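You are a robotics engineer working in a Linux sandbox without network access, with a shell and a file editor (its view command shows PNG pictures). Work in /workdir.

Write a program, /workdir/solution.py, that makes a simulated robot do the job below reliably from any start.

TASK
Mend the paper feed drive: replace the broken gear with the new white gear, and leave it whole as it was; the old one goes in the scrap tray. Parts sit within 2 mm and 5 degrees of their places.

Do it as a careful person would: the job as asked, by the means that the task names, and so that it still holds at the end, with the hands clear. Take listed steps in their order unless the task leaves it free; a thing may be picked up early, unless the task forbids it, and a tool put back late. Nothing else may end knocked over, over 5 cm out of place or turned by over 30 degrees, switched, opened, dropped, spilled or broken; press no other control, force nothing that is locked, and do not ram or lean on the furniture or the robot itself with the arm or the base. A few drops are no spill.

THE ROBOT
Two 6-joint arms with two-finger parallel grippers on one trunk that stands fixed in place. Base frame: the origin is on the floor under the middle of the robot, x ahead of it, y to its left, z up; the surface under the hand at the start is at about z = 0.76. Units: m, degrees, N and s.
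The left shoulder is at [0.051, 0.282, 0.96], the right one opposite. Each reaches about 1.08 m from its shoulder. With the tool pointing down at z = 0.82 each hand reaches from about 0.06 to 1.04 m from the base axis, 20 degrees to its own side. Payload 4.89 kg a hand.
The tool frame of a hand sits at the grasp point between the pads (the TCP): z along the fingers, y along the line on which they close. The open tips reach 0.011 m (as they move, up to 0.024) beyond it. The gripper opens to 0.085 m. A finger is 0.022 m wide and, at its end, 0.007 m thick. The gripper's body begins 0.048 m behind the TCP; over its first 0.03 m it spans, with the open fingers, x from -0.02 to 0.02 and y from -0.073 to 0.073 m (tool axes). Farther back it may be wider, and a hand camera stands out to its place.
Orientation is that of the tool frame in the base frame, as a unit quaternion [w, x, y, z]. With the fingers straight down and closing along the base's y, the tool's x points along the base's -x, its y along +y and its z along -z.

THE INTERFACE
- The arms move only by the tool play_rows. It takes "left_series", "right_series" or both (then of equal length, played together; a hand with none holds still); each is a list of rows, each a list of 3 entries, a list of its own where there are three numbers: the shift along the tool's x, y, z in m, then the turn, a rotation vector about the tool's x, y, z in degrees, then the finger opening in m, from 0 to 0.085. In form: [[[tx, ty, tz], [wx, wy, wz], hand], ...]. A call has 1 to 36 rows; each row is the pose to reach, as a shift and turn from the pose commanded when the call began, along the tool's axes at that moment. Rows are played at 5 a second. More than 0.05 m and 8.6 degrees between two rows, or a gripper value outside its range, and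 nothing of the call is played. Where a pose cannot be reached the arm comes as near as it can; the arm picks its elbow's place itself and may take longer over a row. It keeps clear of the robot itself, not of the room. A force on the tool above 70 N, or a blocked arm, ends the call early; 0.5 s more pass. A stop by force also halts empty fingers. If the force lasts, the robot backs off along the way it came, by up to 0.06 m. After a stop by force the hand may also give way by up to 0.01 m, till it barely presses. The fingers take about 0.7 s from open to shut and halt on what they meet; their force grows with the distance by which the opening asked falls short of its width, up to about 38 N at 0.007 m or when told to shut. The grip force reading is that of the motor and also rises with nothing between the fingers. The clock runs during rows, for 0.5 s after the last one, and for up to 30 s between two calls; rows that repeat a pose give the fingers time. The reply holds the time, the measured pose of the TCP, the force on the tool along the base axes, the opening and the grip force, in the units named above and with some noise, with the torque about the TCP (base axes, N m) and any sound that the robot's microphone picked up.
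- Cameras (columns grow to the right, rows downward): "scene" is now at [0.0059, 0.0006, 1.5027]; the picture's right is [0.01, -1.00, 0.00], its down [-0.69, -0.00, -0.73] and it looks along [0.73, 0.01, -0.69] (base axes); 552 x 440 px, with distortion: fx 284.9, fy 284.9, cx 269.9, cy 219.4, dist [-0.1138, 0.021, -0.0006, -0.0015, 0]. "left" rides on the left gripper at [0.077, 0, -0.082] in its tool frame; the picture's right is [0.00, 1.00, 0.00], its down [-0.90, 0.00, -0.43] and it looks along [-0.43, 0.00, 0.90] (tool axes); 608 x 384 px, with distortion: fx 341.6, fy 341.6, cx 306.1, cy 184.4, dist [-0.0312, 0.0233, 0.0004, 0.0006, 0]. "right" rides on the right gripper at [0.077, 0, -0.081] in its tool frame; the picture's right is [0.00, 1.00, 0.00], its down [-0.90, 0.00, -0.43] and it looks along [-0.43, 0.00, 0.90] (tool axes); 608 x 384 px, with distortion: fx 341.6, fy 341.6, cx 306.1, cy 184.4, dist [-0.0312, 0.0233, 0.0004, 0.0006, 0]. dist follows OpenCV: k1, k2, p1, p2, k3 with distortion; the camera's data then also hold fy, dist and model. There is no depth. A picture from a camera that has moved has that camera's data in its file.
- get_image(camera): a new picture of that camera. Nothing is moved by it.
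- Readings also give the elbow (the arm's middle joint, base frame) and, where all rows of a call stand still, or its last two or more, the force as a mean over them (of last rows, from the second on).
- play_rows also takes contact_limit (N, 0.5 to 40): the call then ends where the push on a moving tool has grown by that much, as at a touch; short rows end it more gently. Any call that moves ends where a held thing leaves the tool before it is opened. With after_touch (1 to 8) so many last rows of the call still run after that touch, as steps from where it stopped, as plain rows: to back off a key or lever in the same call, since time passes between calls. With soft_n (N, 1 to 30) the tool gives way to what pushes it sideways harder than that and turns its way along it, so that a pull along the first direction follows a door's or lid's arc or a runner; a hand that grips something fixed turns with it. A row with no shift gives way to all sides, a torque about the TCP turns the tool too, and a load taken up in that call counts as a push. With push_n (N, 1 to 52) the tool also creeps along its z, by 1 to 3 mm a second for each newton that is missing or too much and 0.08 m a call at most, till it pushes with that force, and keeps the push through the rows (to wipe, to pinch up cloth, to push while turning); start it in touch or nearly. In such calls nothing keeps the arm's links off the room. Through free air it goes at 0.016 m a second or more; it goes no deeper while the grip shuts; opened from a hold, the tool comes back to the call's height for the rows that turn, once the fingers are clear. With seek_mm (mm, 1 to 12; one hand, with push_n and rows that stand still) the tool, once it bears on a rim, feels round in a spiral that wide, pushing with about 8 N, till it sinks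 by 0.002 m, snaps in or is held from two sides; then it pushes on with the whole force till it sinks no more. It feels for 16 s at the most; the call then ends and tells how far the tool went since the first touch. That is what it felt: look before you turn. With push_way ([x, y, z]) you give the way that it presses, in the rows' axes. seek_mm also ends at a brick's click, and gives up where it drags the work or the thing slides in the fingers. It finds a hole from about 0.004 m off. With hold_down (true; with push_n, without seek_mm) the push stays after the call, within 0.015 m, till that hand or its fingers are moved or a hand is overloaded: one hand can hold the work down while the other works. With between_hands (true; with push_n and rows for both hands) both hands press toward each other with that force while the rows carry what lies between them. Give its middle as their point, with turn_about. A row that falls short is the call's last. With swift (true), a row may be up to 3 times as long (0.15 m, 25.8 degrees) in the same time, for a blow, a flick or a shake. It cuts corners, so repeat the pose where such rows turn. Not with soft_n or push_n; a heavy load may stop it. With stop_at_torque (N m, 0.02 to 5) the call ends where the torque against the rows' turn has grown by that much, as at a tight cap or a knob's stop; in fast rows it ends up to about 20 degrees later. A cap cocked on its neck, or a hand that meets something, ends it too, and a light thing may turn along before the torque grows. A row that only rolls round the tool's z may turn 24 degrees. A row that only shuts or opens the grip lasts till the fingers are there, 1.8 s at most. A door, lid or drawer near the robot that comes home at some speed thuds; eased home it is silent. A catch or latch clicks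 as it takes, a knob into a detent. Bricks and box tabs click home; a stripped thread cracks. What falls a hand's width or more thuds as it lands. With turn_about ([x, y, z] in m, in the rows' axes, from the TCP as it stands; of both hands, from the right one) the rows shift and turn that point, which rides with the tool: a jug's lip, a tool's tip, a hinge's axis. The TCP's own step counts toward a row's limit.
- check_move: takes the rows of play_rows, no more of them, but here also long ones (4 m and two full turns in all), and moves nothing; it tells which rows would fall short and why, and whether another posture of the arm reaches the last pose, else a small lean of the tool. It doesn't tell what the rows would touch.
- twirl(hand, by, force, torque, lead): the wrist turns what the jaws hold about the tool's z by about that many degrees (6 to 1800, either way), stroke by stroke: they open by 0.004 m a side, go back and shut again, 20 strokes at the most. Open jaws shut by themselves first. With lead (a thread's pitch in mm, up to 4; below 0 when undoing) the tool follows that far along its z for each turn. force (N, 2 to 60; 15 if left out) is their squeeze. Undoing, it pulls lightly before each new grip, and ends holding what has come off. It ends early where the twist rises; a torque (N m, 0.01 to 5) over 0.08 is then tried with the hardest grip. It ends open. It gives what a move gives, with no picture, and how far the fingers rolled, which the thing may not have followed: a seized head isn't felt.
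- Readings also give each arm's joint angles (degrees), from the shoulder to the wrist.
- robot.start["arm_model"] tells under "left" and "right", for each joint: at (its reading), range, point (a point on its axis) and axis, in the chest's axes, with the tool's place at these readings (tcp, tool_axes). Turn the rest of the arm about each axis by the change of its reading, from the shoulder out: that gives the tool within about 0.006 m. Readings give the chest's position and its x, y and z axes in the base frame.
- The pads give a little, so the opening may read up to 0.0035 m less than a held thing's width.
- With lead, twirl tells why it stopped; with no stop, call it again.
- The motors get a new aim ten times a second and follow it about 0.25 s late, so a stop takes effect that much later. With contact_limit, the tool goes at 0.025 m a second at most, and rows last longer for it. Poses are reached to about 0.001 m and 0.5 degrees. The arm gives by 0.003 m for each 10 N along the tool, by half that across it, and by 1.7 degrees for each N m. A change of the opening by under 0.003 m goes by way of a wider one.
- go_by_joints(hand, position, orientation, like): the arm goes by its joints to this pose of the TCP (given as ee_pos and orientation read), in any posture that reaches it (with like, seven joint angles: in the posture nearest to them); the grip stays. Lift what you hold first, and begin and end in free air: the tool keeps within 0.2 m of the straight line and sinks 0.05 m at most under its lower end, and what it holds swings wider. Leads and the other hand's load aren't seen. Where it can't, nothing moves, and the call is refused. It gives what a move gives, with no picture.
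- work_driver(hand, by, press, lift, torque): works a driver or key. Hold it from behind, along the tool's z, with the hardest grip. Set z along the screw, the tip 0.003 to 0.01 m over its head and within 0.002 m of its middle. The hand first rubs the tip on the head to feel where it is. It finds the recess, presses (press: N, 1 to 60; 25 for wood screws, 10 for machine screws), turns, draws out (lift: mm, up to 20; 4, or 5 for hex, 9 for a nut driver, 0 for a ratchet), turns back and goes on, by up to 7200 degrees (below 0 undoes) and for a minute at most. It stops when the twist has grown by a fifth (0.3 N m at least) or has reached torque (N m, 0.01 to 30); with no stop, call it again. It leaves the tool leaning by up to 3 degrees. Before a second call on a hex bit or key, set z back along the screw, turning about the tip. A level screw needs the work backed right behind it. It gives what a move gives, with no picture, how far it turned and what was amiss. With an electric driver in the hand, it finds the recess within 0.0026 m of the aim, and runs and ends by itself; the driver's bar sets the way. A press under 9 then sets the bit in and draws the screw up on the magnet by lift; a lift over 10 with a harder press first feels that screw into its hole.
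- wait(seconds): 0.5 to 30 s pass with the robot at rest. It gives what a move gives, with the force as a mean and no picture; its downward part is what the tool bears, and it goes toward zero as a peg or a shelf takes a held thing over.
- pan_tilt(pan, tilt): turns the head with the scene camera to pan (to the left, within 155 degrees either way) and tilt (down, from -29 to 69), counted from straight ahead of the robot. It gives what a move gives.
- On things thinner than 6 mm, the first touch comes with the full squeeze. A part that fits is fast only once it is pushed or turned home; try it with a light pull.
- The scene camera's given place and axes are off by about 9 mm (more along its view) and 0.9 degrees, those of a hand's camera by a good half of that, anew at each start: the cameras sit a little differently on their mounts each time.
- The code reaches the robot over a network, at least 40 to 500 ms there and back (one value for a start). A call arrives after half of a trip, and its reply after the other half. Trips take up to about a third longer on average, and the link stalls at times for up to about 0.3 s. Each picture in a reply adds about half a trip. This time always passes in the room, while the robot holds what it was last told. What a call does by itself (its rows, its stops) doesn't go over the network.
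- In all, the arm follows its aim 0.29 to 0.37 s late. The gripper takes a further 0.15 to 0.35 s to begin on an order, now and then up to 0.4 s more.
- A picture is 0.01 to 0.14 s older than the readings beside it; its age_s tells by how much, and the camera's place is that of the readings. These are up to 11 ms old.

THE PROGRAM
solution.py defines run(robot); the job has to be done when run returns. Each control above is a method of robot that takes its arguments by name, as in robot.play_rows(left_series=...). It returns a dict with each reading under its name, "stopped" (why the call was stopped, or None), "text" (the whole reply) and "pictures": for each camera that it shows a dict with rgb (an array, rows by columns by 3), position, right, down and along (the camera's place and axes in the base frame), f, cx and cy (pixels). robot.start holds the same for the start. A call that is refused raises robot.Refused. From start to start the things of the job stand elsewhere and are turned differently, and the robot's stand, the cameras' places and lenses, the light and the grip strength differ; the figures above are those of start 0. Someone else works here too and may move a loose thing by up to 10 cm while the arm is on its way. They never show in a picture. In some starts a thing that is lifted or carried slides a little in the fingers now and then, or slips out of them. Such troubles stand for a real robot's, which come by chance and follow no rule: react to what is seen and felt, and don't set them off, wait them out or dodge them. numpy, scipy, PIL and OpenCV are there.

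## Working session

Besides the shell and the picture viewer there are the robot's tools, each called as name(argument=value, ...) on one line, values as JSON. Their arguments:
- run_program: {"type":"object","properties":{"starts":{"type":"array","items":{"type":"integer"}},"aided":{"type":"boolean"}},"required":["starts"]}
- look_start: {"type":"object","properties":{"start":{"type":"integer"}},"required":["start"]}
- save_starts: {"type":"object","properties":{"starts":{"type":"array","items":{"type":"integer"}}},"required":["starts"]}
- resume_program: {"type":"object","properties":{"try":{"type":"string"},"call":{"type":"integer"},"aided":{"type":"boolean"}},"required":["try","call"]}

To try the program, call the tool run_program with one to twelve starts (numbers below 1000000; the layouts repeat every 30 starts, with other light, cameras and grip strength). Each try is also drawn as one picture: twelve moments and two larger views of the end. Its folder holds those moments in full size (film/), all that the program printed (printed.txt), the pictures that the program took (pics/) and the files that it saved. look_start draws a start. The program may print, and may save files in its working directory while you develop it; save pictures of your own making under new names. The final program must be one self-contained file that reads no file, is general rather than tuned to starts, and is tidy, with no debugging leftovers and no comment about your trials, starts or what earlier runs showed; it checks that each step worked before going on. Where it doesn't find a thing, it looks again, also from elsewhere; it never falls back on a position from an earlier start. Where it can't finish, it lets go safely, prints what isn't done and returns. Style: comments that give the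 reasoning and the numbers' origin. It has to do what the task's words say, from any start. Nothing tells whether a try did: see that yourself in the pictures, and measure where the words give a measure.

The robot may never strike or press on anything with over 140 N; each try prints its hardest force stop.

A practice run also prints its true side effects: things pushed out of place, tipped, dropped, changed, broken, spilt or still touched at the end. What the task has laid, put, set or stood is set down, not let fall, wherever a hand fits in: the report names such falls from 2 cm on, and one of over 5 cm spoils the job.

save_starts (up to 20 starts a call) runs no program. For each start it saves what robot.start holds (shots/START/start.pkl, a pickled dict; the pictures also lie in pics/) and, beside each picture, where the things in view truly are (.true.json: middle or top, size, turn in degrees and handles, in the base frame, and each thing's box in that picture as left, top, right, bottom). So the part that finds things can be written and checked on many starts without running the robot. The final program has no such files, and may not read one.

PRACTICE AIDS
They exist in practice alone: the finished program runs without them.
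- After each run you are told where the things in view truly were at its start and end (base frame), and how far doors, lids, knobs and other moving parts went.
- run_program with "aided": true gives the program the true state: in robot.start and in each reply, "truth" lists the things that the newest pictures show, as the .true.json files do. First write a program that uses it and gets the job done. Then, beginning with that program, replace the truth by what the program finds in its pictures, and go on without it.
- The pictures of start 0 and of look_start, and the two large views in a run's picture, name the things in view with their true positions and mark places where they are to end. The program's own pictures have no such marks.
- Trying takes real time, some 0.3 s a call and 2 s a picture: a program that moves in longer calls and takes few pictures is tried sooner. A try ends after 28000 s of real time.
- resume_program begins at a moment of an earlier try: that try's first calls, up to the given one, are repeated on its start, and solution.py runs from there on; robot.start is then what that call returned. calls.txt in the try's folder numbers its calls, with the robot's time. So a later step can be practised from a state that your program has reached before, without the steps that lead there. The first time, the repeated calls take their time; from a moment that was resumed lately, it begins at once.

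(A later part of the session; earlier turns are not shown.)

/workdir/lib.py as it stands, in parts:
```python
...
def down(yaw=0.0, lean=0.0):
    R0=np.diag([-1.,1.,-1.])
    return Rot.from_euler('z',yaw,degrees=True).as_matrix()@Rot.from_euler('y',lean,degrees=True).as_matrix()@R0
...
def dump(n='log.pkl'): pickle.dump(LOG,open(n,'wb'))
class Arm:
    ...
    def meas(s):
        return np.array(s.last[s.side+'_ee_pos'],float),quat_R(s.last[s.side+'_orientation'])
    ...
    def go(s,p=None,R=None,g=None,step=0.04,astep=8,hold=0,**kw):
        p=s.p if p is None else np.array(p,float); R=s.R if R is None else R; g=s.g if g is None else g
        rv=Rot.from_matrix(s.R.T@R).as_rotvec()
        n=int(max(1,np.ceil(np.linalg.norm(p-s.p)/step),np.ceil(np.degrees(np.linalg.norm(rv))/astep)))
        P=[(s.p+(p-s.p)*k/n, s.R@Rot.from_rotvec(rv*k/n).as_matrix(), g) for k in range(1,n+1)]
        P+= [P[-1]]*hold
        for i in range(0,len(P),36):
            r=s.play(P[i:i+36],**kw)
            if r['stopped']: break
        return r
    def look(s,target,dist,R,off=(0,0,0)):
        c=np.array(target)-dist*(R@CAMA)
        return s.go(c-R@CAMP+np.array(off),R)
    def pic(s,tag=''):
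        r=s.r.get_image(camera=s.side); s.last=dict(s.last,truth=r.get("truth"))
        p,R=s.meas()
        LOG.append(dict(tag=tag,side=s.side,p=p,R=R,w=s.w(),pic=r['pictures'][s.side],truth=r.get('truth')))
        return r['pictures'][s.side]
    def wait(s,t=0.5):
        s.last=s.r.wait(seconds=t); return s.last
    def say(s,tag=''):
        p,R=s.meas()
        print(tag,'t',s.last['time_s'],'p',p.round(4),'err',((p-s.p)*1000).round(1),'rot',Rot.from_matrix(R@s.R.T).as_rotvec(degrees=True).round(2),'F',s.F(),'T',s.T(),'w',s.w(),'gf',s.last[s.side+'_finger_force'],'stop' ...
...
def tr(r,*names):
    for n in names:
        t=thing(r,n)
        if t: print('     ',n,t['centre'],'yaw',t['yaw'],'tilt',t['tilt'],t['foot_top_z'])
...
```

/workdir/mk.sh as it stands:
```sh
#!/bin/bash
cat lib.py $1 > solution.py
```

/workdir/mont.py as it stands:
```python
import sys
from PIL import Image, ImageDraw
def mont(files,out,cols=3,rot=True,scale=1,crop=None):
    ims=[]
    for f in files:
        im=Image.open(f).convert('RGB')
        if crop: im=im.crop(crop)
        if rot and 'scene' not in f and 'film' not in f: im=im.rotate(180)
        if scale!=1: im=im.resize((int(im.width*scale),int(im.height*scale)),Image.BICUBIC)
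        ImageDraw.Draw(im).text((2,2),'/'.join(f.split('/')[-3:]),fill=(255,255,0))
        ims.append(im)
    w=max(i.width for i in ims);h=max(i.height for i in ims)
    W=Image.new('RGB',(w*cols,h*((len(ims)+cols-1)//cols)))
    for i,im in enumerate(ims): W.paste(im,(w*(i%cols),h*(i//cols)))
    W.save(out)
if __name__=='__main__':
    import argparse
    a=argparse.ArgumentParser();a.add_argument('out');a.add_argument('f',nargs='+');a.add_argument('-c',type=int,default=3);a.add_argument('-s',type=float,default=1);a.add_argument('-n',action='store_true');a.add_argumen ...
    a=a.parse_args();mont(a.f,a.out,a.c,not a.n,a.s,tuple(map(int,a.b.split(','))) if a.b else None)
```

resume_program(try="005_start0", call=51, aided=true)

```text
start 0: the program crashed; ended at 154 s after 51 calls; force stops 0; side effects: drive old is still touched; picture: runs/006_start0/film.png
truly, at the start (base frame, m): black gear middle [0.79, 0.043, 0.81], turned -90.0 degrees; white gear middle [0.672, 0.172, 0.777], turned -71.0 degrees; blue gear middle [0.79, -0.012, 0.816], turned -90.0 degrees; clear gear cover middle [0.79, 0.02, 0.82], turned -90.0 degrees; broken gear middle [0.79, 0.016, 0.814], turned -90.0 degrees; scrap tray top [0.721, -0.245, 0.764], turned -92.0 degrees; scrap tray middle [0.721, -0.245, 0.772], turned -92.0 degrees; gear peg board middle [0.695, 0.22, 0.768], turned -71.0 degrees
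truly, at the end (base frame, m): black gear middle [0.79, 0.043, 0.81], turned -90.0 degrees; white gear middle [0.672, 0.172, 0.777], turned -71.0 degrees; clear gear cover middle [0.671, 0.0, 0.778], turned -90.0 degrees; broken gear middle [0.729, -0.174, 0.86], turned -90.0 degrees; scrap tray top [0.721, -0.245, 0.764], turned -92.0 degrees; scrap tray middle [0.721, -0.245, 0.772], turned -92.0 degrees; printer module middle [0.908, -0.319, 0.779], turned 88.0 degrees; small module board middle [0.927, -0.319, 0.786], turned 88.0 degrees; printer module middle [0.976, -0.32, 0.779], turned 89.0 degrees; printer module middle [0.909, -0.399, 0.779], turned 88.0 degrees; small module board middle [0.928, -0.4, 0.786], turned 88.0 degrees; small module board middle [0.995, -0.321, 0.786], turned 89.0 degrees; printer module middle [0.975, -0.4, 0.779], turned 90.0 degrees; small module board middle [0.995, -0.4, 0.786], turned 90.0 degrees; printer module middle [1.043, -0.319, 0.779], turned 90.0 degrees; small module board middle [1.062, -0.319, 0.786], turned 90.0 degrees
ilt 1 [0.803, 0.825]
      black gear [0.79, 0.043, 0.81] yaw -90.0 tilt 0 [0.803, 0.817]
      white gear [0.672, 0.172, 0.777] yaw -71.0 tilt 0 [0.766, 0.788]
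lift t 140.9 p [0.7901 0.0169 0.83  ] err [0.1 0.7 0. ] rot [ 0.16  0.   -0.08] F [ 0.7  1.3 -0.9] T [0. 0. 0.] w 0.0393 gf 38.2 stop None []
lift t 142.6 p [0.7898 0.0174 0.8353] err [-0.2  1.2  0.3] rot [ 0.08 -0.24 -0.16] F [2.5 1.5 0.1] T [ 0.02 -0.04  0.01] w 0.0393 gf 38.2 stop None []
lift t 144.7 p [0.7898 0.0167 0.8471] err [-0.2  0.5  0.1] rot [ 0.16 -0.16 -0.16] F [ 2.2  2.3 -1. ] T [ 0.02 -0.03  0.  ] w 0.0393 gf 37.6 stop None []
lift t 147.3 p [0.7894 0.0157 0.872 ] err [-0.6 -0.5  0. ] rot [ 0.08 -0.08 -0.08] F [ 0.   0.1 -0.3] T [-0.03  0.01 -0.02] w 0.0393 gf 37.7 stop None []
      blue gear [0.719, 0.268, 0.779] yaw -90.0 tilt 0 [0.766, 0.793]
      broken gear [0.789, 0.015, 0.86] yaw -90.0 tilt 1 [0.848, 0.871]
      black gear [0.79, 0.043, 0.81] yaw -90.0 tilt 0 [0.803, 0.817]
      white gear [0.672, 0.172, 0.777] yaw -71.0 tilt 0 [0.766, 0.788]
tray t 151.3 p [ 0.7286 -0.1716  0.873 ] err [0. 0. 0.] rot [0. 0. 0.] F [-0.1 -0.6 -0.5] T [ 0.01 -0.02  0.  ] w 0.0393 gf 37.5 stop None ['left hand out of reach, approached as far as the arm can: row 1 (row 1: the arm would meet the other arm; short by 0.017 m and 0.0 degrees)']
      blue gear [0.719, 0.268, 0.779] yaw -90.0 tilt 0 [0.766, 0.793]
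      broken gear [0.729, -0.173, 0.861] yaw -90.0 tilt 1 [0.849, 0.872]
      black gear [0.79, 0.043, 0.81] yaw -90.0 tilt 0 [0.803, 0.817]
      white gear [0.672, 0.172, 0.777] yaw -71.0 tilt 0 [0.766, 0.788]
Traceback (most recent call last):
  File "solution.py", line 90, in run
    L.go([0.721,-0.23,0.783],step=0.002,contact_limit=4); L.say('touch')
    ~~~~^^^^^^^^^^^^^^^^^^^^^^^^^^^^^^^^^^^^^^^^^^^^^^^^
  File "solution.py", line 34, in go
    r=s.play(P[i:i+36],**kw)
  File "solution.py", line 22, in play
    s.last=s.r.play_rows(**{s.side+'_series':rows},**kw)
           ~~~~~~~~~~~~~^^^^^^^^^^^^^^^^^^^^^^^^^^^^^^^^
Refused: row 1 steps farther than a row can; nothing moved
```

```bash
cd /workdir; cut -c1-250 runs/006_start0/printed.txt | head -50; python3 mont.py pics/m1.png $(ls runs/006_start0/pics/*left.png | tail -n 9); tail -12 runs/006_start0/calls.txt
```

```text
over t 84.9 p [ 0.789  -0.012   0.8597] err [-1.   0.5 -0.3] rot [ 0.16  0.16 -0.16] F [-0.3 -0.3 -0.4] T [-0.01 -0.02  0.  ] w 0.0564 gf 0.1 stop None []
down t 91.8 p [ 0.79   -0.012   0.8281] err [0.  0.5 0.1] rot [ 0.24  0.08 -0.16] F [-0.2 -0.4 -0.1] T [-0.01  0.   -0.02] w 0.0564 gf 0.0 stop None []
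grip t 93.9 p [ 0.7899 -0.0123  0.8281] err [-0.1  0.2  0.1] rot [-0.08  0.24 -0.08] F [ 0.2  0.2 -0.3] T [0.01 0.   0.01] w 0.0437 gf 37.4 stop None []
      blue gear [0.79, -0.012, 0.817] yaw -90.0 tilt 0 [0.803, 0.83]
      broken gear [0.79, 0.016, 0.814] yaw -90.0 tilt 0 [0.803, 0.825]
      black gear [0.79, 0.043, 0.81] yaw -90.0 tilt 0 [0.803, 0.817]
      white gear [0.672, 0.172, 0.777] yaw -71.0 tilt 0 [0.766, 0.788]
lift t 95.8 p [ 0.7901 -0.0125  0.8313] err [0.1 0.  0.3] rot [-0.08  0.24 -0.08] F [-0.8  0.5  0.5] T [ 0.    0.03 -0.02] w 0.0437 gf 37.8 stop None []
lift t 97.5 p [ 0.7898 -0.0127  0.8366] err [-0.2 -0.2  0.6] rot [-0.    0.16 -0.08] F [ 3.3  1.8 -2. ] T [0.02 0.01 0.01] w 0.0437 gf 37.9 stop None []
lift t 99.5 p [ 0.79   -0.0127  0.8481] err [ 0.  -0.2  0.1] rot [-0.08  0.24 -0.08] F [ 0.  -0.6 -0.1] T [ 0.01 -0.02  0.  ] w 0.0437 gf 37.8 stop None []
lift t 102.2 p [ 0.7892 -0.0128  0.8735] err [-0.8 -0.3  0.5] rot [-0.08  0.24 -0.08] F [-0.2  0.6 -0.6] T [ 0.03 -0.03  0.01] w 0.0437 gf 37.9 stop None []
      blue gear [0.789, -0.013, 0.862] yaw -90.0 tilt 0 [0.848, 0.875]
      broken gear [0.79, 0.016, 0.814] yaw -90.0 tilt 0 [0.803, 0.825]
      black gear [0.79, 0.043, 0.81] yaw -90.0 tilt 0 [0.803, 0.817]
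      white gear [0.672, 0.172, 0.777] yaw -71.0 tilt 0 [0.766, 0.788]
      blue gear [0.719, 0.268, 0.798] yaw -90.0 tilt 1 [0.784, 0.811]
      broken gear [0.79, 0.016, 0.814] yaw -90.0 tilt 0 [0.803, 0.825]
      black gear [0.79, 0.043, 0.81] yaw -90.0 tilt 0 [0.803, 0.817]
      white gear [0.672, 0.172, 0.777] yaw -71.0 tilt 0 [0.766, 0.788]
touch t 115.4 p [0.7191 0.2685 0.7912] err [0. 0. 0.] rot [0. 0. 0.] F [-0.6  0.   0.7] T [ 0.    0.01 -0.02] w 0.0437 gf 37.9 stop stopped in row 12 (left hand): the force on the tool changed by as much as was asked; the commanded pose now lies on t
      blue gear [0.719, 0.268, 0.78] yaw -90.0 tilt 1 [0.766, 0.793]
      broken gear [0.79, 0.016, 0.814] yaw -90.0 tilt 0 [0.803, 0.825]
      black gear [0.79, 0.043, 0.81] yaw -90.0 tilt 0 [0.803, 0.817]
      white gear [0.672, 0.172, 0.777] yaw -71.0 tilt 0 [0.766, 0.788]
open t 117.7 p [0.7191 0.2685 0.7912] err [0. 0. 0.] rot [ 0.08  0.08 -0.08] F [-0.7  0.   0.5] T [ 0.    0.   -0.01] w 0.0568 gf 0.1 stop None []
      blue gear [0.719, 0.268, 0.779] yaw -90.0 tilt 0 [0.766, 0.793]
      broken gear [0.79, 0.016, 0.814] yaw -90.0 tilt 0 [0.803, 0.825]
      black gear [0.79, 0.043, 0.81] yaw -90.0 tilt 0 [0.803, 0.817]
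      white gear [0.672, 0.172, 0.777] yaw -71.0 tilt 0 [0.766, 0.788]
down t 136.9 p [0.7902 0.0172 0.8265] err [ 0.2  1.  -0.5] rot [ 0.08 -0.24 -0.08] F [-0.1 -1.3 -0.1] T [ 0.01 -0.03 -0.01] w 0.0528 gf 0.0 stop None []
grip t 139.0 p [0.7899 0.0172 0.8265] err [-0.1  1.  -0.5] rot [ 0.16  0.   -0.08] F [ 0.3 -0.5 -0.4] T [-0.03  0.04  0.01] w 0.0393 gf 37.4 stop None []
      blue gear [0.719, 0.268, 0.779] yaw -90.0 tilt 0 [0.766, 0.793]
      broken gear [0.79, 0.016, 0.814] yaw -90.0 tilt 1 [0.803, 0.825]
      black gear [0.79, 0.043, 0.81] yaw -90.0 tilt 0 [0.803, 0.817]
      white gear [0.672, 0.172, 0.777] yaw -71.0 tilt 0 [0.766, 0.788]
lift t 140.9 p [0.7901 0.0169 0.83  ] err [0.1 0.7 0. ] rot [ 0.16  0.   -0.08] F [ 0.7  1.3 -0.9] T [0. 0. 0.] w 0.0393 gf 38.2 stop None []
lift t 142.6 p [0.7898 0.0174 0.8353] err [-0.2  1.2  0.3] rot [ 0.08 -0.24 -0.16] F [2.5 1.5 0.1] T [ 0.02 -0.04  0.01] w 0.0393 gf 38.2 stop None []
lift t 144.7 p [0.7898 0.0167 0.8471] err [-0.2  0.5  0.1] rot [ 0.16 -0.16 -0.16] F [ 2.2  2.3 -1. ] T [ 0.02 -0.03  0.  ] w 0.0393 gf 37.6 stop None []
lift t 147.3 p [0.7894 0.0157 0.872 ] err [-0.6 -0.5  0. ] rot [ 0.08 -0.08 -0.08] F [ 0.   0.1 -0.3] T [-0.03  0.01 -0.02] w 0.0393 gf 37.7 stop None []
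      blue gear [0.719, 0.268, 0.779] yaw -90.0 tilt 0 [0.766, 0.793]
      broken gear [0.789, 0.015, 0.86] yaw -90.0 tilt 1 [0.848, 0.871]
      black gear [0.79, 0.043, 0.81] yaw -90.0 tilt 0 [0.803, 0.817]
      white gear [0.672, 0.172, 0.777] yaw -71.0 tilt 0 [0.766, 0.788]
tray t 151.3 p [ 0.7286 -0.1716  0.873 ] err [0. 0. 0.] rot [0. 0. 0.] F [-0.1 -0.6 -0.5] T [ 0.01 -0.02  0.  ] w 0.0393 gf 37.5 stop None ['left hand out of reach, approached as far as the arm can: row 1 (row 1: the arm would meet the other arm; sho
      blue gear [0.719, 0.268, 0.779] yaw -90.0 tilt 0 [0.766, 0.793]
      broken gear [0.729, -0.173, 0.861] yaw -90.0 tilt 1 [0.849, 0.872]
      black gear [0.79, 0.043, 0.81] yaw -90.0 tilt 0 [0.803, 0.817]
      white gear [0.672, 0.172, 0.777] yaw -71.0 tilt 0 [0.766, 0.788]
Traceback (most recent call last):
90 136.9 s play_rows
91 139.0 s play_rows
92 139.3 s get_image
93 140.9 s play_rows
94 142.6 s play_rows
95 144.7 s play_rows
96 147.3 s play_rows
97 147.6 s get_image
98 150.2 s play_rows
99 151.3 s play_rows
100 151.6 s get_image
101 153.2 s play_rows
```

View /workdir/pics/m1.png

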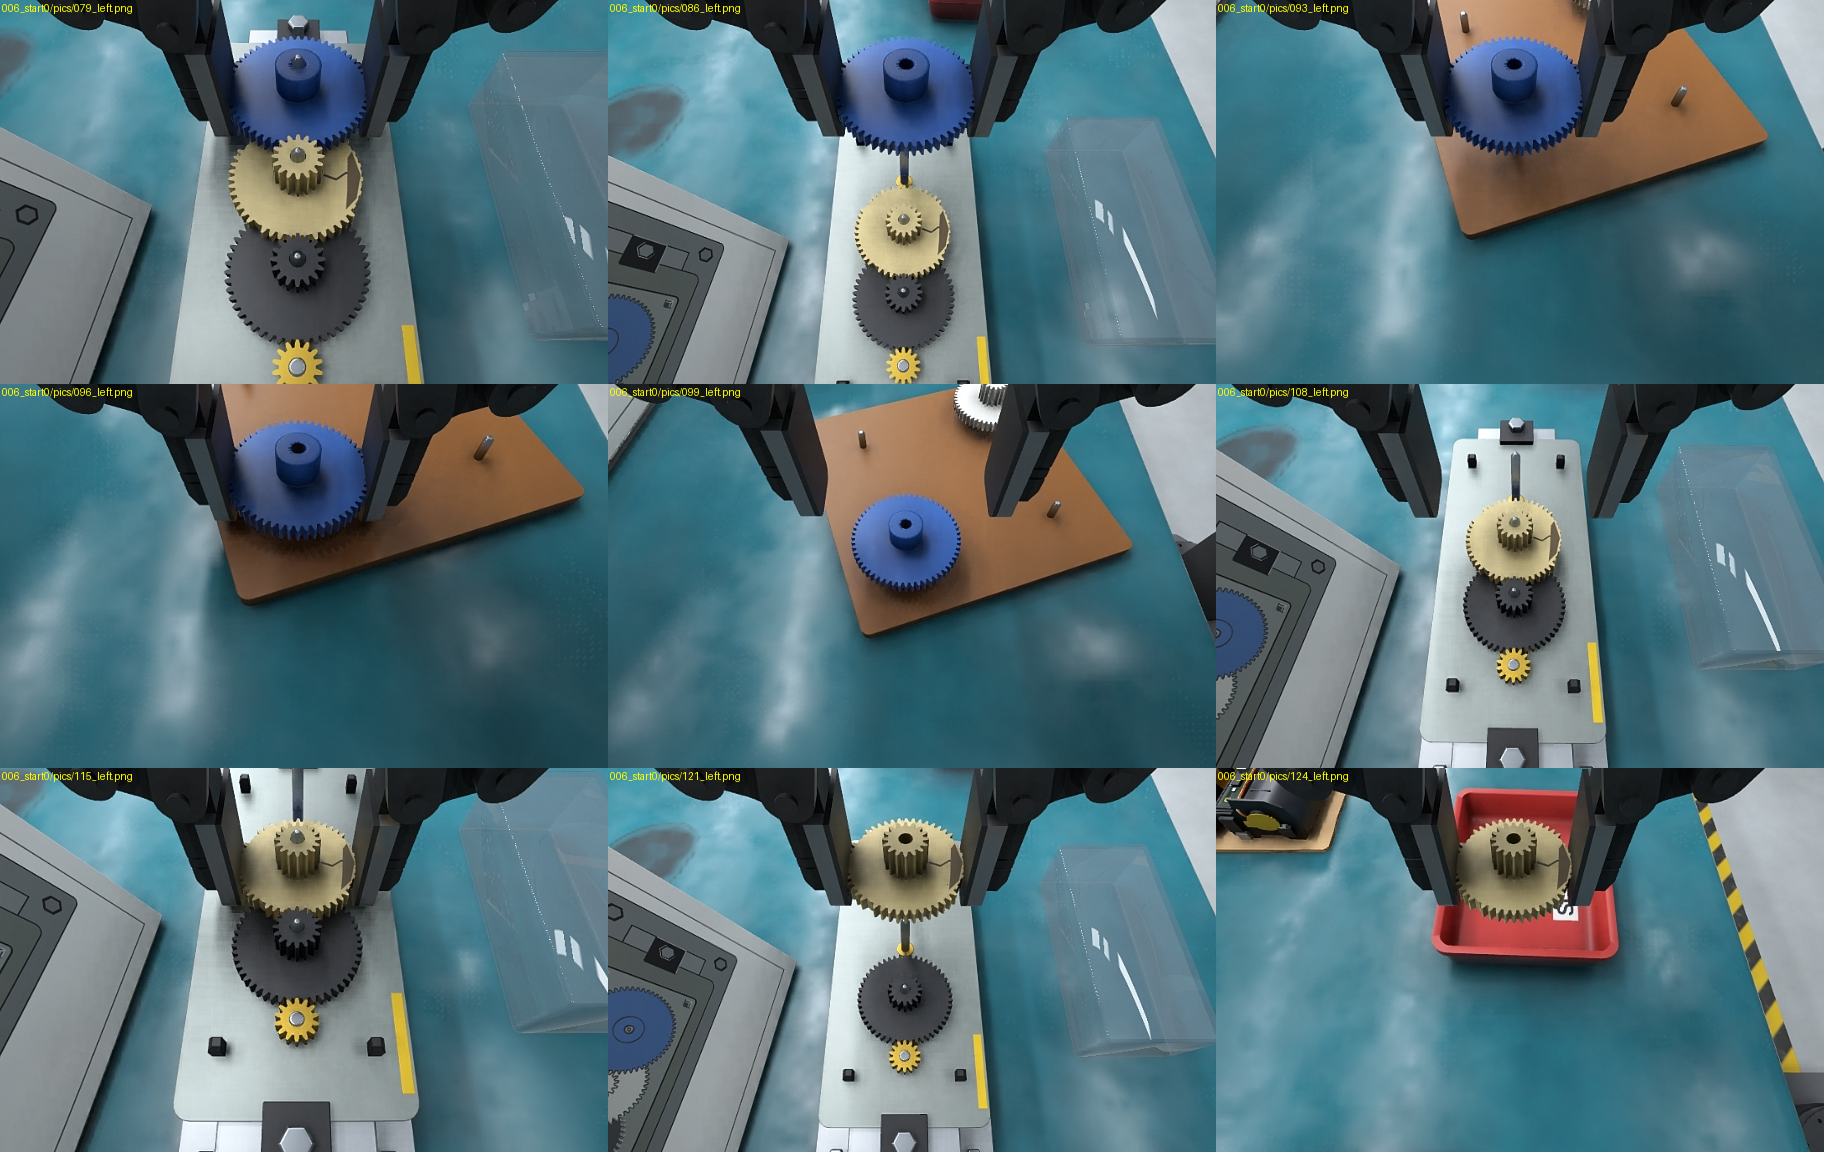

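```bash
cd /workdir; sed -i "s/if r\['stopped'\]: break/if r['stopped'] or 'out of reach' in r['text']: break/" lib.py
cat > e4.py <<'E'
def run(robot):
  try:
    L=Arm(robot,'left'); D=down(-90); L.g=0
    Rr=Arm(robot,'right'); Rr.go([0.5,-0.5,1.1]); L.last=Rr.last
    G=('blue gear','broken gear','black gear','white gear')
    L.go([0.721,-0.21,L.p[2]],D,step=0.03); L.say('tray'); L.go([0.721,-0.21,0.80],step=0.02,hold=2); L.say('tray'); L.pic('broken held'); tr(L.last,*G)
    L.go([0.721,-0.21,0.783],step=0.002,contact_limit=4); L.say('touch')
    L.go(g=0.052,hold=2); L.go(L.p+[0,0,0.06],step=0.02); L.pic('tray'); tr(L.last,*G)
    L.go(L.p+[0,0,0.04],g=0.085)
    c=np.array([0.79,0.01,0.81])
    for d,yaw,lean in ((0.15,-90,0),(0.16,-45,0),(0.16,0,-25),(0.16,0,0),(0.16,45,0)):
        L.look(c,d,down(yaw,lean)); L.wait(); L.pic('bare')
    L.p,L.R=L.meas()
    L.go([0.672,0.172,0.87],D,g=0.052)
    L.go([0.672,0.172,0.825],hold=3); L.say('over');L.pic('over white')
    L.go([0.672,0.172,0.79],step=0.01,hold=3); L.say('down')
    L.go(g=0.0,hold=2); L.say('grip'); L.pic('white held'); tr(L.last,*G)
    L.go(L.p+[0,0,0.02],step=0.004); L.go([0.672,0.172,0.865],step=0.02)
    L.go([0.79,0.0162,0.865],hold=3); L.say('over'); L.pic('white held'); tr(L.last,*G)
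    for ax in (0,1,2):
      for sg in (1,-1,-1,1):
        for k in range(3):
            d=np.zeros(3);d[ax]=sg*0.0004
            L.go(L.p+d,hold=1); print(ax,sg,(L.p*1000).round(1),((L.meas()[0]-L.p)*1000).round(1))
  finally: dump()
E
./mk.sh e4.py
```

```text
(no output)
```

resume_program(try="006_start0", call=96, aided=true)

```text
start 0: the program ran to its end; ended at 246 s after 70 calls; force stops 0; side effects: drive middle is still touched; picture: runs/007_start0/film.png
truly, at the start (base frame, m): black gear middle [0.79, 0.043, 0.81], turned -90.0 degrees; white gear middle [0.672, 0.172, 0.777], turned -71.0 degrees; blue gear middle [0.79, -0.012, 0.816], turned -90.0 degrees; clear gear cover middle [0.79, 0.02, 0.82], turned -90.0 degrees; broken gear middle [0.79, 0.016, 0.814], turned -90.0 degrees; scrap tray top [0.721, -0.245, 0.764], turned -92.0 degrees; scrap tray middle [0.721, -0.245, 0.772], turned -92.0 degrees; gear peg board middle [0.695, 0.22, 0.768], turned -71.0 degrees
truly, at the end (base frame, m): black gear middle [0.79, 0.043, 0.81], turned -90.0 degrees; white gear middle [0.79, 0.016, 0.851], turned -77.0 degrees; clear gear cover middle [0.671, 0.0, 0.778], turned -90.0 degrees; broken gear middle [0.721, -0.21, 0.775], turned -90.0 degrees; scrap tray top [0.721, -0.245, 0.764], turned -92.0 degrees; gear peg board middle [0.695, 0.22, 0.768], turned -71.0 degrees; leaflet middle [0.98, 0.199, 0.893], turned -98.0 degrees; scrap tray middle [0.721, -0.245, 0.772], turned -92.0 degrees; printer module middle [0.908, -0.319, 0.779], turned 88.0 degrees; small module board middle [0.927, -0.319, 0.786], turned 88.0 degrees; printer module middle [0.976, -0.32, 0.779], turned 89.0 degrees; green module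 tray middle [1.18, -0.07, 0.769], turned -90.0 degrees; tested printer module middle [1.192, -0.07, 0.78], turned -92.0 degrees; printer module middle [1.043, -0.319, 0.779], turned 90.0 degrees; printer module middle [0.909, -0.399, 0.779], turned 88.0 degrees; small module board middle [0.928, -0.4, 0.786], turned 88.0 degrees
n t 190.9 p [0.6719 0.1719 0.7894] err [-0.1 -0.1 -0.6] rot [ 0.   -0.16  0.4 ] F [-0.2  0.2 -0.4] T [-0.01  0.02  0.03] w 0.0521 gf 0.0 stop None []
grip t 192.8 p [0.6719 0.1719 0.7895] err [-0.1 -0.1 -0.5] rot [ 0.   -0.16  0.4 ] F [-0.7  0.3 -0.7] T [ 0.01 -0.01  0.01] w 0.039 gf 37.7 stop None []
      blue gear [0.719, 0.268, 0.779] yaw -90.0 tilt 0 [0.766, 0.793]
      broken gear [0.721, -0.21, 0.775] yaw -90.0 tilt 0 [0.764, 0.786]
      black gear [0.79, 0.043, 0.81] yaw -90.0 tilt 0 [0.803, 0.817]
      white gear [0.672, 0.172, 0.777] yaw -71.0 tilt 0 [0.766, 0.788]
over t 199.2 p [0.7882 0.0164 0.8659] err [-1.8  0.2  0.9] rot [-0.    0.32  0.4 ] F [-0.9  0.8 -0.8] T [0.02 0.01 0.02] w 0.0388 gf 36.7 stop None []
      blue gear [0.719, 0.268, 0.779] yaw -90.0 tilt 0 [0.766, 0.793]
      broken gear [0.721, -0.21, 0.775] yaw -90.0 tilt 0 [0.764, 0.786]
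      black gear [0.79, 0.043, 0.81] yaw -90.0 tilt 0 [0.803, 0.817]
      white gear [0.788, 0.016, 0.853] yaw -76.0 tilt 0 [0.842, 0.864]
0 1 [790.4  16.2 865. ] [-1.1  0.3  0.5]
0 1 [790.8  16.2 865. ] [-0.4  0.3  0.6]
0 1 [791.2  16.2 865. ] [-0.8  0.2  0.7]
0 -1 [790.8  16.2 865. ] [-0.6 -0.8  0.7]
0 -1 [790.4  16.2 865. ] [ 0.  -1.1 -0.4]
0 -1 [790.   16.2 865. ] [ 0.4 -1.1 -0.3]
0 -1 [789.6  16.2 865. ] [ 0.8 -1.1 -0.3]
0 -1 [789.2  16.2 865. ] [-0.   0.4  0.6]
0 -1 [788.8  16.2 865. ] [0.3 0.4 0.5]
0 1 [789.2  16.2 865. ] [ 0.7 -0.9 -0.6]
0 1 [789.6  16.2 865. ] [ 0.3 -0.9 -0.5]
0 1 [790.   16.2 865. ] [-0.1 -0.9 -0.6]
1 1 [790.   16.6 865. ] [ 0.   0.  -0.7]
1 1 [790.  17. 865.] [ 1.  -0.5 -1.1]
1 1 [790.   17.4 865. ] [ 0.  -1.1 -0.8]
1 -1 [790.  17. 865.] [ 0.  -0.7 -0.9]
1 -1 [790.   16.6 865. ] [ 0.  -0.3 -0.9]
1 -1 [790.   16.2 865. ] [ 0.   0.1 -0.9]
1 -1 [790.   15.8 865. ] [ 0.8 -0.3 -0.6]
1 -1 [790.   15.4 865. ] [ 0.8  0.  -0.6]
1 -1 [790.  15. 865.] [-0.1 -0.5 -0.9]
1 1 [790.   15.4 865. ] [-0.1 -0.9 -0.9]
1 1 [790.   15.8 865. ] [-0.1 -0.4  0.1]
1 1 [790.   16.2 865. ] [-0.1 -0.8  0.1]
2 1 [790.   16.2 865.4] [-0.1 -0.8 -0.3]
2 1 [790.   16.2 865.8] [-0.1 -0.8 -0.7]
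2 1 [790.   16.2 866.2] [-0.1 -0.8 -1.1]
2 -1 [790.   16.2 865.8] [-0.1  0.3 -0.6]
2 -1 [790.   16.2 865.4] [-0.1  0.3 -0.2]
2 -1 [790.   16.2 865. ] [-0.1  0.3  0.2]
2 -1 [790.   16.2 864.6] [-0.2 -0.6 -0.7]
2 -1 [790.   16.2 864.2] [-1.   0.2 -0.1]
2 -1 [790.   16.2 863.8] [ 0.1 -0.1 -0.8]
2 1 [790.   16.2 864.2] [-0.1  0.1 -0.5]
2 1 [790.   16.2 864.6] [-0.2  0.1 -0.6]
2 1 [790.   16.2 865. ] [-0.2  0.1 -1. ]
```

```bash
cd /workdir; cat > e5.py <<'E'
def run(robot):
  try:
    L=Arm(robot,'left'); D=down(-90); L.g=0
    G=('black gear','white gear')
    L.go([0.79,0.0162,0.855],D,hold=2); L.say('ready')
    L.go([0.79,0.0162,0.8255],step=0.002,contact_limit=6); L.say('touch'); L.pic('ins'); tr(L.last,*G)
    for k in range(10):
        if L.meas()[0][2]<0.828: break
        L.go(R=down(-90+1.0*(k+1)),hold=1); L.say('turn')
        L.go([0.79,0.0162,0.8255],step=0.001,contact_limit=4); L.say('touch'); L.pic('ins'); tr(L.last,*G)
    L.wait(); L.say('end')
  finally: dump()
E
./mk.sh e5.py; tail -1 runs/007_start0/calls.txt
```

```text
166 245.5 s play_rows
```

resume_program(try="007_start0", call=166, aided=true)

```text
start 0: the program ran to its end; ended at 253 s after 4 calls; force stops 0; side effects: drive middle is still touched; picture: runs/008_start0/film.png
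truly, at the start (base frame, m): black gear middle [0.79, 0.043, 0.81], turned -90.0 degrees; white gear middle [0.672, 0.172, 0.777], turned -71.0 degrees; blue gear middle [0.79, -0.012, 0.816], turned -90.0 degrees; clear gear cover middle [0.79, 0.02, 0.82], turned -90.0 degrees; broken gear middle [0.79, 0.016, 0.814], turned -90.0 degrees; scrap tray top [0.721, -0.245, 0.764], turned -92.0 degrees; scrap tray middle [0.721, -0.245, 0.772], turned -92.0 degrees; gear peg board middle [0.695, 0.22, 0.768], turned -71.0 degrees
truly, at the end (base frame, m): black gear middle [0.79, 0.043, 0.81], turned -90.0 degrees; white gear middle [0.79, 0.016, 0.815], turned -77.0 degrees; clear gear cover middle [0.671, 0.0, 0.778], turned -90.0 degrees; broken gear middle [0.721, -0.21, 0.775], turned -90.0 degrees; scrap tray top [0.721, -0.245, 0.764], turned -92.0 degrees; gear peg board middle [0.695, 0.22, 0.768], turned -71.0 degrees; leaflet middle [0.98, 0.199, 0.893], turned -98.0 degrees; scrap tray middle [0.721, -0.245, 0.772], turned -92.0 degrees; printer module middle [0.908, -0.319, 0.779], turned 88.0 degrees; small module board middle [0.927, -0.319, 0.786], turned 88.0 degrees; printer module middle [0.976, -0.32, 0.779], turned 89.0 degrees; green module tray middle [1.18, -0.07, 0.769], turned -90.0 degrees; tested printer module middle [1.192, -0.07, 0.78], turned -92.0 degrees; printer module middle [1.043, -0.319, 0.779], turned 90.0 degrees; printer module middle [0.909, -0.399, 0.779], turned 88.0 degrees; small module board middle [0.928, -0.4, 0.786], turned 88.0 degrees
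ready t 246.8 p [0.7899 0.0163 0.8555] err [-0.1  0.1  0.5] rot [ 0.   -0.16 -0.16] F [0.5 0.4 0.3] T [0.   0.01 0.  ] w 0.039 gf 36.9 stop None []
touch t 250.7 p [0.7898 0.0161 0.8267] err [-0.2 -0.1  1.2] rot [ 0.   -0.16 -0.16] F [ 0.  -0.2  0. ] T [ 0.    0.01 -0.01] w 0.039 gf 36.4 stop None []
      black gear [0.79, 0.043, 0.81] yaw -90.0 tilt 0 [0.803, 0.817]
      white gear [0.79, 0.016, 0.814] yaw -77.0 tilt 0 [0.803, 0.825]
end t 252.4 p [0.7898 0.016  0.8269] err [-0.2 -0.2  1.4] rot [ 0.   -0.16 -0.16] F [ 0.5  0.2 -0.2] T [-0.02  0.02 -0.01] w 0.039 gf 36.2 stop None []
```

```bash
cd /workdir; cat > e6.py <<'E'
def run(robot):
  try:
    L=Arm(robot,'left'); D=down(-90); L.g=0
    G=('black gear','white gear')
    for k in range(1,7):
        L.go([0.79,0.0162,0.84],step=0.004,hold=1)
        L.go(R=down(-90+1.3*k),hold=1)
        L.go([0.79,0.0162,0.8245],step=0.002,contact_limit=6); L.say('touch %d'%k); L.pic('ins'); tr(L.last,*G)
    L.go(R=down(-75),astep=2,hold=1); L.say('turn'); L.pic('ins'); tr(L.last,*G)
    L.wait(); L.say('end')
  finally: dump()
E
./mk.sh e6.py; tail -1 runs/008_start0/calls.txt
```

```text
170 252.4 s wait
```

resume_program(try="008_start0", call=170, aided=true)

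```text
start 0: the program ran to its end; ended at 292 s after 27 calls; force stops 0; side effects: drive first is still touched; drive middle is still touched; picture: runs/009_start0/film.png
truly, at the start (base frame, m): black gear middle [0.79, 0.043, 0.81], turned -90.0 degrees; white gear middle [0.672, 0.172, 0.777], turned -71.0 degrees; blue gear middle [0.79, -0.012, 0.816], turned -90.0 degrees; clear gear cover middle [0.79, 0.02, 0.82], turned -90.0 degrees; broken gear middle [0.79, 0.016, 0.814], turned -90.0 degrees; scrap tray top [0.721, -0.245, 0.764], turned -92.0 degrees; scrap tray middle [0.721, -0.245, 0.772], turned -92.0 degrees; gear peg board middle [0.695, 0.22, 0.768], turned -71.0 degrees
truly, at the end (base frame, m): black gear middle [0.79, 0.043, 0.81], turned -90.0 degrees; white gear middle [0.79, 0.016, 0.814], turned -62.0 degrees; clear gear cover middle [0.671, 0.0, 0.778], turned -90.0 degrees; broken gear middle [0.721, -0.21, 0.775], turned -90.0 degrees; scrap tray top [0.721, -0.245, 0.764], turned -92.0 degrees; gear peg board middle [0.695, 0.22, 0.768], turned -71.0 degrees; leaflet middle [0.98, 0.199, 0.893], turned -98.0 degrees; scrap tray middle [0.721, -0.245, 0.772], turned -92.0 degrees; printer module middle [0.908, -0.319, 0.779], turned 88.0 degrees; small module board middle [0.927, -0.319, 0.786], turned 88.0 degrees; printer module middle [0.976, -0.32, 0.779], turned 89.0 degrees; green module tray middle [1.18, -0.07, 0.769], turned -90.0 degrees; tested printer module middle [1.192, -0.07, 0.78], turned -92.0 degrees; printer module middle [1.043, -0.319, 0.779], turned 90.0 degrees; printer module middle [0.909, -0.399, 0.779], turned 88.0 degrees; small module board middle [0.928, -0.4,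 0.786], turned 88.0 degrees
touch 1 t 258.0 p [0.7902 0.0162 0.8266] err [0.2 0.  2.1] rot [ 0.   -0.16  0.08] F [-1.2  0.6  3.4] T [0.03 0.04 0.  ] w 0.0389 gf 36.2 stop None []
      black gear [0.79, 0.043, 0.81] yaw -90.0 tilt 0 [0.803, 0.817]
      white gear [0.79, 0.016, 0.814] yaw -76.0 tilt 0 [0.803, 0.825]
touch 2 t 264.1 p [0.7899 0.0161 0.8266] err [-0.1 -0.1  2.1] rot [ 0.   -0.16 -0.17] F [-1.1  0.8  3.5] T [ 0.01  0.02 -0.01] w 0.0389 gf 36.2 stop None []
      black gear [0.79, 0.043, 0.81] yaw -90.0 tilt 0 [0.803, 0.817]
      white gear [0.79, 0.016, 0.814] yaw -75.0 tilt 0 [0.803, 0.825]
touch 3 t 270.1 p [0.7903 0.0161 0.8266] err [ 0.3 -0.1  2.1] rot [ 0.01 -0.16 -0.01] F [-1.5  0.5  4.9] T [0.02 0.02 0.01] w 0.0389 gf 36.2 stop None []
      black gear [0.79, 0.043, 0.81] yaw -90.0 tilt 0 [0.803, 0.817]
      white gear [0.79, 0.016, 0.814] yaw -73.0 tilt 0 [0.803, 0.825]
touch 4 t 276.1 p [0.7901 0.0161 0.8264] err [ 0.1 -0.1  1.9] rot [ 0.17 -0.15 -0.26] F [-0.8  1.   3.9] T [-0.02  0.05  0.03] w 0.0389 gf 36.5 stop None []
      black gear [0.79, 0.043, 0.81] yaw -90.0 tilt 0 [0.803, 0.817]
      white gear [0.79, 0.016, 0.814] yaw -72.0 tilt 0 [0.803, 0.825]
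touch 5 t 282.1 p [0.7899 0.0161 0.8264] err [-0.1 -0.1  1.9] rot [-0.07 -0.25  0.15] F [-2.   0.9  4.7] T [0.   0.01 0.04] w 0.0389 gf 37.0 stop None []
      black gear [0.79, 0.043, 0.81] yaw -90.0 tilt 0 [0.803, 0.817]
      white gear [0.79, 0.016, 0.814] yaw -70.0 tilt 0 [0.803, 0.825]
touch 6 t 288.2 p [0.7896 0.0163 0.8264] err [-0.4  0.1  1.9] rot [-0.06 -0.25 -0.26] F [ 0.4 -0.1  4. ] T [0.   0.03 0.03] w 0.0389 gf 35.9 stop None []
      black gear [0.79, 0.043, 0.81] yaw -90.0 tilt 0 [0.803, 0.817]
      white gear [0.79, 0.016, 0.814] yaw -69.0 tilt 0 [0.803, 0.825]
turn t 290.4 p [0.7898 0.0162 0.8264] err [-0.2  0.   1.9] rot [ 0.04 -0.32 -0.3 ] F [0.3 0.1 2.9] T [-0.02  0.    0.03] w 0.0389 gf 35.9 stop None []
      black gear [0.79, 0.043, 0.81] yaw -90.0 tilt 0 [0.803, 0.817]
      white gear [0.79, 0.016, 0.814] yaw -62.0 tilt 0 [0.803, 0.825]
end t 292.1 p [0.7898 0.0162 0.8264] err [-0.2  0.   1.9] rot [ 0.04 -0.32 -0.21] F [0.5 0.1 3.1] T [ 0.01  0.01 -0.01] w 0.0389 gf 36.3 stop None []
```

```bash
cd /workdir; cut -c1-200 runs/009_start0/printed.txt
```

```text
touch 1 t 258.0 p [0.7902 0.0162 0.8266] err [0.2 0.  2.1] rot [ 0.   -0.16  0.08] F [-1.2  0.6  3.4] T [0.03 0.04 0.  ] w 0.0389 gf 36.2 stop None []
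      black gear [0.79, 0.043, 0.81] yaw -90.0 tilt 0 [0.803, 0.817]
      white gear [0.79, 0.016, 0.814] yaw -76.0 tilt 0 [0.803, 0.825]
touch 2 t 264.1 p [0.7899 0.0161 0.8266] err [-0.1 -0.1  2.1] rot [ 0.   -0.16 -0.17] F [-1.1  0.8  3.5] T [ 0.01  0.02 -0.01] w 0.0389 gf 36.2 stop None []
      black gear [0.79, 0.043, 0.81] yaw -90.0 tilt 0 [0.803, 0.817]
      white gear [0.79, 0.016, 0.814] yaw -75.0 tilt 0 [0.803, 0.825]
touch 3 t 270.1 p [0.7903 0.0161 0.8266] err [ 0.3 -0.1  2.1] rot [ 0.01 -0.16 -0.01] F [-1.5  0.5  4.9] T [0.02 0.02 0.01] w 0.0389 gf 36.2 stop None []
      black gear [0.79, 0.043, 0.81] yaw -90.0 tilt 0 [0.803, 0.817]
      white gear [0.79, 0.016, 0.814] yaw -73.0 tilt 0 [0.803, 0.825]
touch 4 t 276.1 p [0.7901 0.0161 0.8264] err [ 0.1 -0.1  1.9] rot [ 0.17 -0.15 -0.26] F [-0.8  1.   3.9] T [-0.02  0.05  0.03] w 0.0389 gf 36.5 stop None []
      black gear [0.79, 0.043, 0.81] yaw -90.0 tilt 0 [0.803, 0.817]
      white gear [0.79, 0.016, 0.814] yaw -72.0 tilt 0 [0.803, 0.825]
touch 5 t 282.1 p [0.7899 0.0161 0.8264] err [-0.1 -0.1  1.9] rot [-0.07 -0.25  0.15] F [-2.   0.9  4.7] T [0.   0.01 0.04] w 0.0389 gf 37.0 stop None []
      black gear [0.79, 0.043, 0.81] yaw -90.0 tilt 0 [0.803, 0.817]
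      white gear [0.79, 0.016, 0.814] yaw -70.0 tilt 0 [0.803, 0.825]
touch 6 t 288.2 p [0.7896 0.0163 0.8264] err [-0.4  0.1  1.9] rot [-0.06 -0.25 -0.26] F [ 0.4 -0.1  4. ] T [0.   0.03 0.03] w 0.0389 gf 35.9 stop None []
      black gear [0.79, 0.043, 0.81] yaw -90.0 tilt 0 [0.803, 0.817]
      white gear [0.79, 0.016, 0.814] yaw -69.0 tilt 0 [0.803, 0.825]
turn t 290.4 p [0.7898 0.0162 0.8264] err [-0.2  0.   1.9] rot [ 0.04 -0.32 -0.3 ] F [0.3 0.1 2.9] T [-0.02  0.    0.03] w 0.0389 gf 35.9 stop None []
      black gear [0.79, 0.043, 0.81] yaw -90.0 tilt 0 [0.803, 0.817]
      white gear [0.79, 0.016, 0.814] yaw -62.0 tilt 0 [0.803, 0.825]
end t 292.1 p [0.7898 0.0162 0.8264] err [-0.2  0.   1.9] rot [ 0.04 -0.32 -0.21] F [0.5 0.1 3.1] T [ 0.01  0.01 -0.01] w 0.0389 gf 36.3 stop None []
```

```bash
cd /workdir; cat > e7.py <<'E'
def run(robot):
  try:
    L=Arm(robot,'left'); D=down(-90); L.g=0
    G=('blue gear','white gear'); C=('clear gear cover',)
    L.go(g=0.052,hold=1); L.go([0.79,0.0162,0.87],D,step=0.01); L.pic('white in'); tr(L.last,*G)
    peg=[0.719,0.268]
    L.go([*peg,0.87],g=0.056); L.go([*peg,0.83],hold=2); L.pic('blue peg'); L.go([*peg,0.79],step=0.01,hold=2); L.say('down')
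    L.go(g=0.0,hold=2); L.say('grip'); L.go([*peg,0.81],step=0.005); L.go([*peg,0.87]); L.go([0.79,-0.0125,0.87],hold=3); L.say('over'); L.pic('blue held'); tr(L.last,*G)
    L.go([0.79,-0.0125,0.8245],step=0.002,contact_limit=6); L.say('touch'); L.pic('ins'); tr(L.last,*G)
    L.go(g=0.056,hold=1); L.go([0.79,-0.0125,0.87],step=0.01); L.pic('blue in'); tr(L.last,*G)
    L.go([0.671,0.0,0.87],g=0.075); L.go([0.671,0.0,0.785],step=0.02,hold=2); L.say('down'); L.pic('cover table')
    L.go(g=0.0,hold=2); L.say('grip'); L.pic('cover held'); tr(L.last,*C)
    L.go([0.671,0.0,0.87],step=0.02,hold=2); L.pic('cover held'); tr(L.last,*C)
    L.go([0.79,0.02,0.87],step=0.02,hold=3); L.say('over'); L.pic('cover held'); tr(L.last,*C)
    for dx,dy in ((0,0),(0.0015,0),(0,0.0015),(0.003,0),(0,0.003),(0,-0.0045)):
        L.go([0.79+dx,0.02+dy,0.84],D,step=0.01,hold=2); L.say('ready %s'%[dx,dy])
        L.go([0.79+dx,0.02+dy,0.822],step=0.002,contact_limit=4); L.say(' touch'); 
        L.wait(); L.say(' wait')
        L.go([0.79+dx,0.02+dy,0.822],step=0.001,contact_limit=20); L.say(' push'); L.wait(); L.say(' wait'); L.pic('cover in'); tr(L.last,*C)
        L.go(L.p+[0,0,0.015],step=0.003,hold=1); L.say(' up')
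  finally: dump()
E
./mk.sh e7.py; sed -i 's/s.last\[.stopped.\],\[l for/bool(s.last["stopped"]),[l[:100] for/' lib.py; ./mk.sh e7.py
```

```text
(no output)
```

resume_program(try="008_start0", call=170, aided=true)

```text
start 0: the program ran to its end; ended at 367 s after 68 calls; force stops 0; side effects: drive cover is still touched; picture: runs/010_start0/film.png
truly, at the start (base frame, m): black gear middle [0.79, 0.043, 0.81], turned -90.0 degrees; white gear middle [0.672, 0.172, 0.777], turned -71.0 degrees; blue gear middle [0.79, -0.012, 0.816], turned -90.0 degrees; clear gear cover middle [0.79, 0.02, 0.82], turned -90.0 degrees; broken gear middle [0.79, 0.016, 0.814], turned -90.0 degrees; scrap tray top [0.721, -0.245, 0.764], turned -92.0 degrees; scrap tray middle [0.721, -0.245, 0.772], turned -92.0 degrees; gear peg board middle [0.695, 0.22, 0.768], turned -71.0 degrees
truly, at the end (base frame, m): black gear middle [0.79, 0.043, 0.81], turned -90.0 degrees; white gear middle [0.79, 0.016, 0.814], turned -77.0 degrees; blue gear middle [0.79, -0.012, 0.816], turned -78.0 degrees; clear gear cover middle [0.79, 0.015, 0.831], turned -90.0 degrees; broken gear middle [0.721, -0.21, 0.775], turned -90.0 degrees; scrap tray top [0.721, -0.245, 0.764], turned -92.0 degrees; gear peg board middle [0.696, 0.22, 0.768], turned -72.0 degrees; leaflet middle [0.98, 0.199, 0.893], turned -98.0 degrees; scrap tray middle [0.721, -0.245, 0.772], turned -92.0 degrees; printer module middle [0.908, -0.319, 0.779], turned 88.0 degrees; small module board middle [0.927, -0.319, 0.786], turned 88.0 degrees; printer module middle [0.976, -0.32, 0.779], turned 89.0 degrees; green module tray middle [1.18, -0.07, 0.769], turned -90.0 degrees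; tested printer module middle [1.192, -0.07, 0.78], turned -92.0 degrees; printer module middle [1.043, -0.319, 0.779], turned 90.0 degrees; printer module middle [0.909, -0.399, 0.779], turned 88.0 degrees
0. 0. 0.] F [-7.1  0.9  1.9] T [-0.03  0.18  0.05] w 0.0543 gf 37.7 stop False []
      clear gear cover [0.791, 0.02, 0.823] yaw -90.0 tilt 3 [0.802, 0.844]
 up t 342.2 p [0.7932 0.0192 0.8442] err [ 2.2 -0.4 -0. ] rot [-0.08 -0.57 -0.33] F [ 0.1 -0.2  0. ] T [-0.02  0.01 -0.03] w 0.0543 gf 37.7 stop False []
ready [0, 0.003] t 343.7 p [0.7919 0.0234 0.8397] err [ 1.9  0.4 -0.3] rot [ 0.32 -0.65 -0.16] F [-0.1 -0.1  0.2] T [ 0.02 -0.01  0.02] w 0.0543 gf 37.9 stop False []
 touch t 345.5 p [0.7918 0.0236 0.8358] err [0. 0. 0.] rot [0. 0. 0.] F [ 0.3 -0.5  0.9] T [0.06 0.02 0.  ] w 0.0543 gf 37.2 stop True ['stopped in row 5 (left hand): the force on the tool changed by as much as was asked; the commanded p']
 wait t 346.8 p [0.7918 0.0227 0.8362] err [ 0.  -0.9  0.4] rot [-0.32  0.   -0.  ] F [0.2 0.5 0.7] T [ 0.07  0.03 -0.03] w 0.0543 gf 37.5 stop False []
 push t 350.5 p [0.7902 0.0223 0.8297] err [ 0.2 -0.7  7.7] rot [-0.65  0.32  0.08] F [-1.8  1.1 15.3] T [-0.01  0.37  0.02] w 0.0543 gf 38.0 stop False []
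 wait t 351.7 p [0.7902 0.0223 0.8296] err [ 0.2 -0.7  7.6] rot [-0.65  0.32  0.08] F [-1.2  1.3 14.8] T [0.01 0.35 0.05] w 0.0543 gf 38.3 stop False []
      clear gear cover [0.79, 0.023, 0.823] yaw -90.0 tilt 3 [0.802, 0.845]
 up t 354.4 p [0.7899 0.0226 0.8363] err [-0.1 -0.4 -0.7] rot [-0.49  0.   -0.  ] F [-0.4 -0.3 -0.5] T [0.04 0.03 0.03] w 0.0543 gf 37.8 stop False []
ready [0, -0.0045] t 355.9 p [0.7901 0.0148 0.8396] err [ 0.1 -0.7 -0.4] rot [-0.16  0.   -0.16] F [ 0.6 -0.7 -0.3] T [ 0.    0.02 -0.02] w 0.0543 gf 37.6 stop False []
 touch t 357.8 p [0.7901 0.015  0.8363] err [0. 0. 0.] rot [0. 0. 0.] F [-0.6 -0.1  0.6] T [0.11 0.02 0.  ] w 0.0543 gf 37.3 stop True ['stopped in row 5 (left hand): the force on the tool changed by as much as was asked; the commanded p']
 wait t 359.0 p [0.7901 0.0149 0.8363] err [ 0.  -0.1  0. ] rot [0. 0. 0.] F [ 0.3 -0.2  0.3] T [ 0.09 -0.01  0.  ] w 0.0543 gf 37.7 stop False []
 push t 362.9 p [0.7902 0.0142 0.8289] err [ 0.2 -1.3  6.9] rot [ 0.81 -0.    0.  ] F [-0.5 -2.1 13.3] T [0.58 0.15 0.04] w 0.0543 gf 37.9 stop False []
 wait t 364.2 p [0.7903 0.0143 0.8288] err [ 0.3 -1.2  6.8] rot [ 0.73 -0.08  0.08] F [-0.5 -2.8 14.3] T [0.52 0.17 0.03] w 0.0543 gf 37.5 stop False []
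      clear gear cover [0.79, 0.014, 0.823] yaw -90.0 tilt 3 [0.802, 0.845]
 up t 366.9 p [0.7899 0.0154 0.8368] err [-0.1 -0.1 -0.2] rot [-0.24 -0.08 -0.  ] F [ 0.8  1.  -0.5] T [-0.01  0.02  0.01] w 0.0543 gf 37.0 stop False []
```

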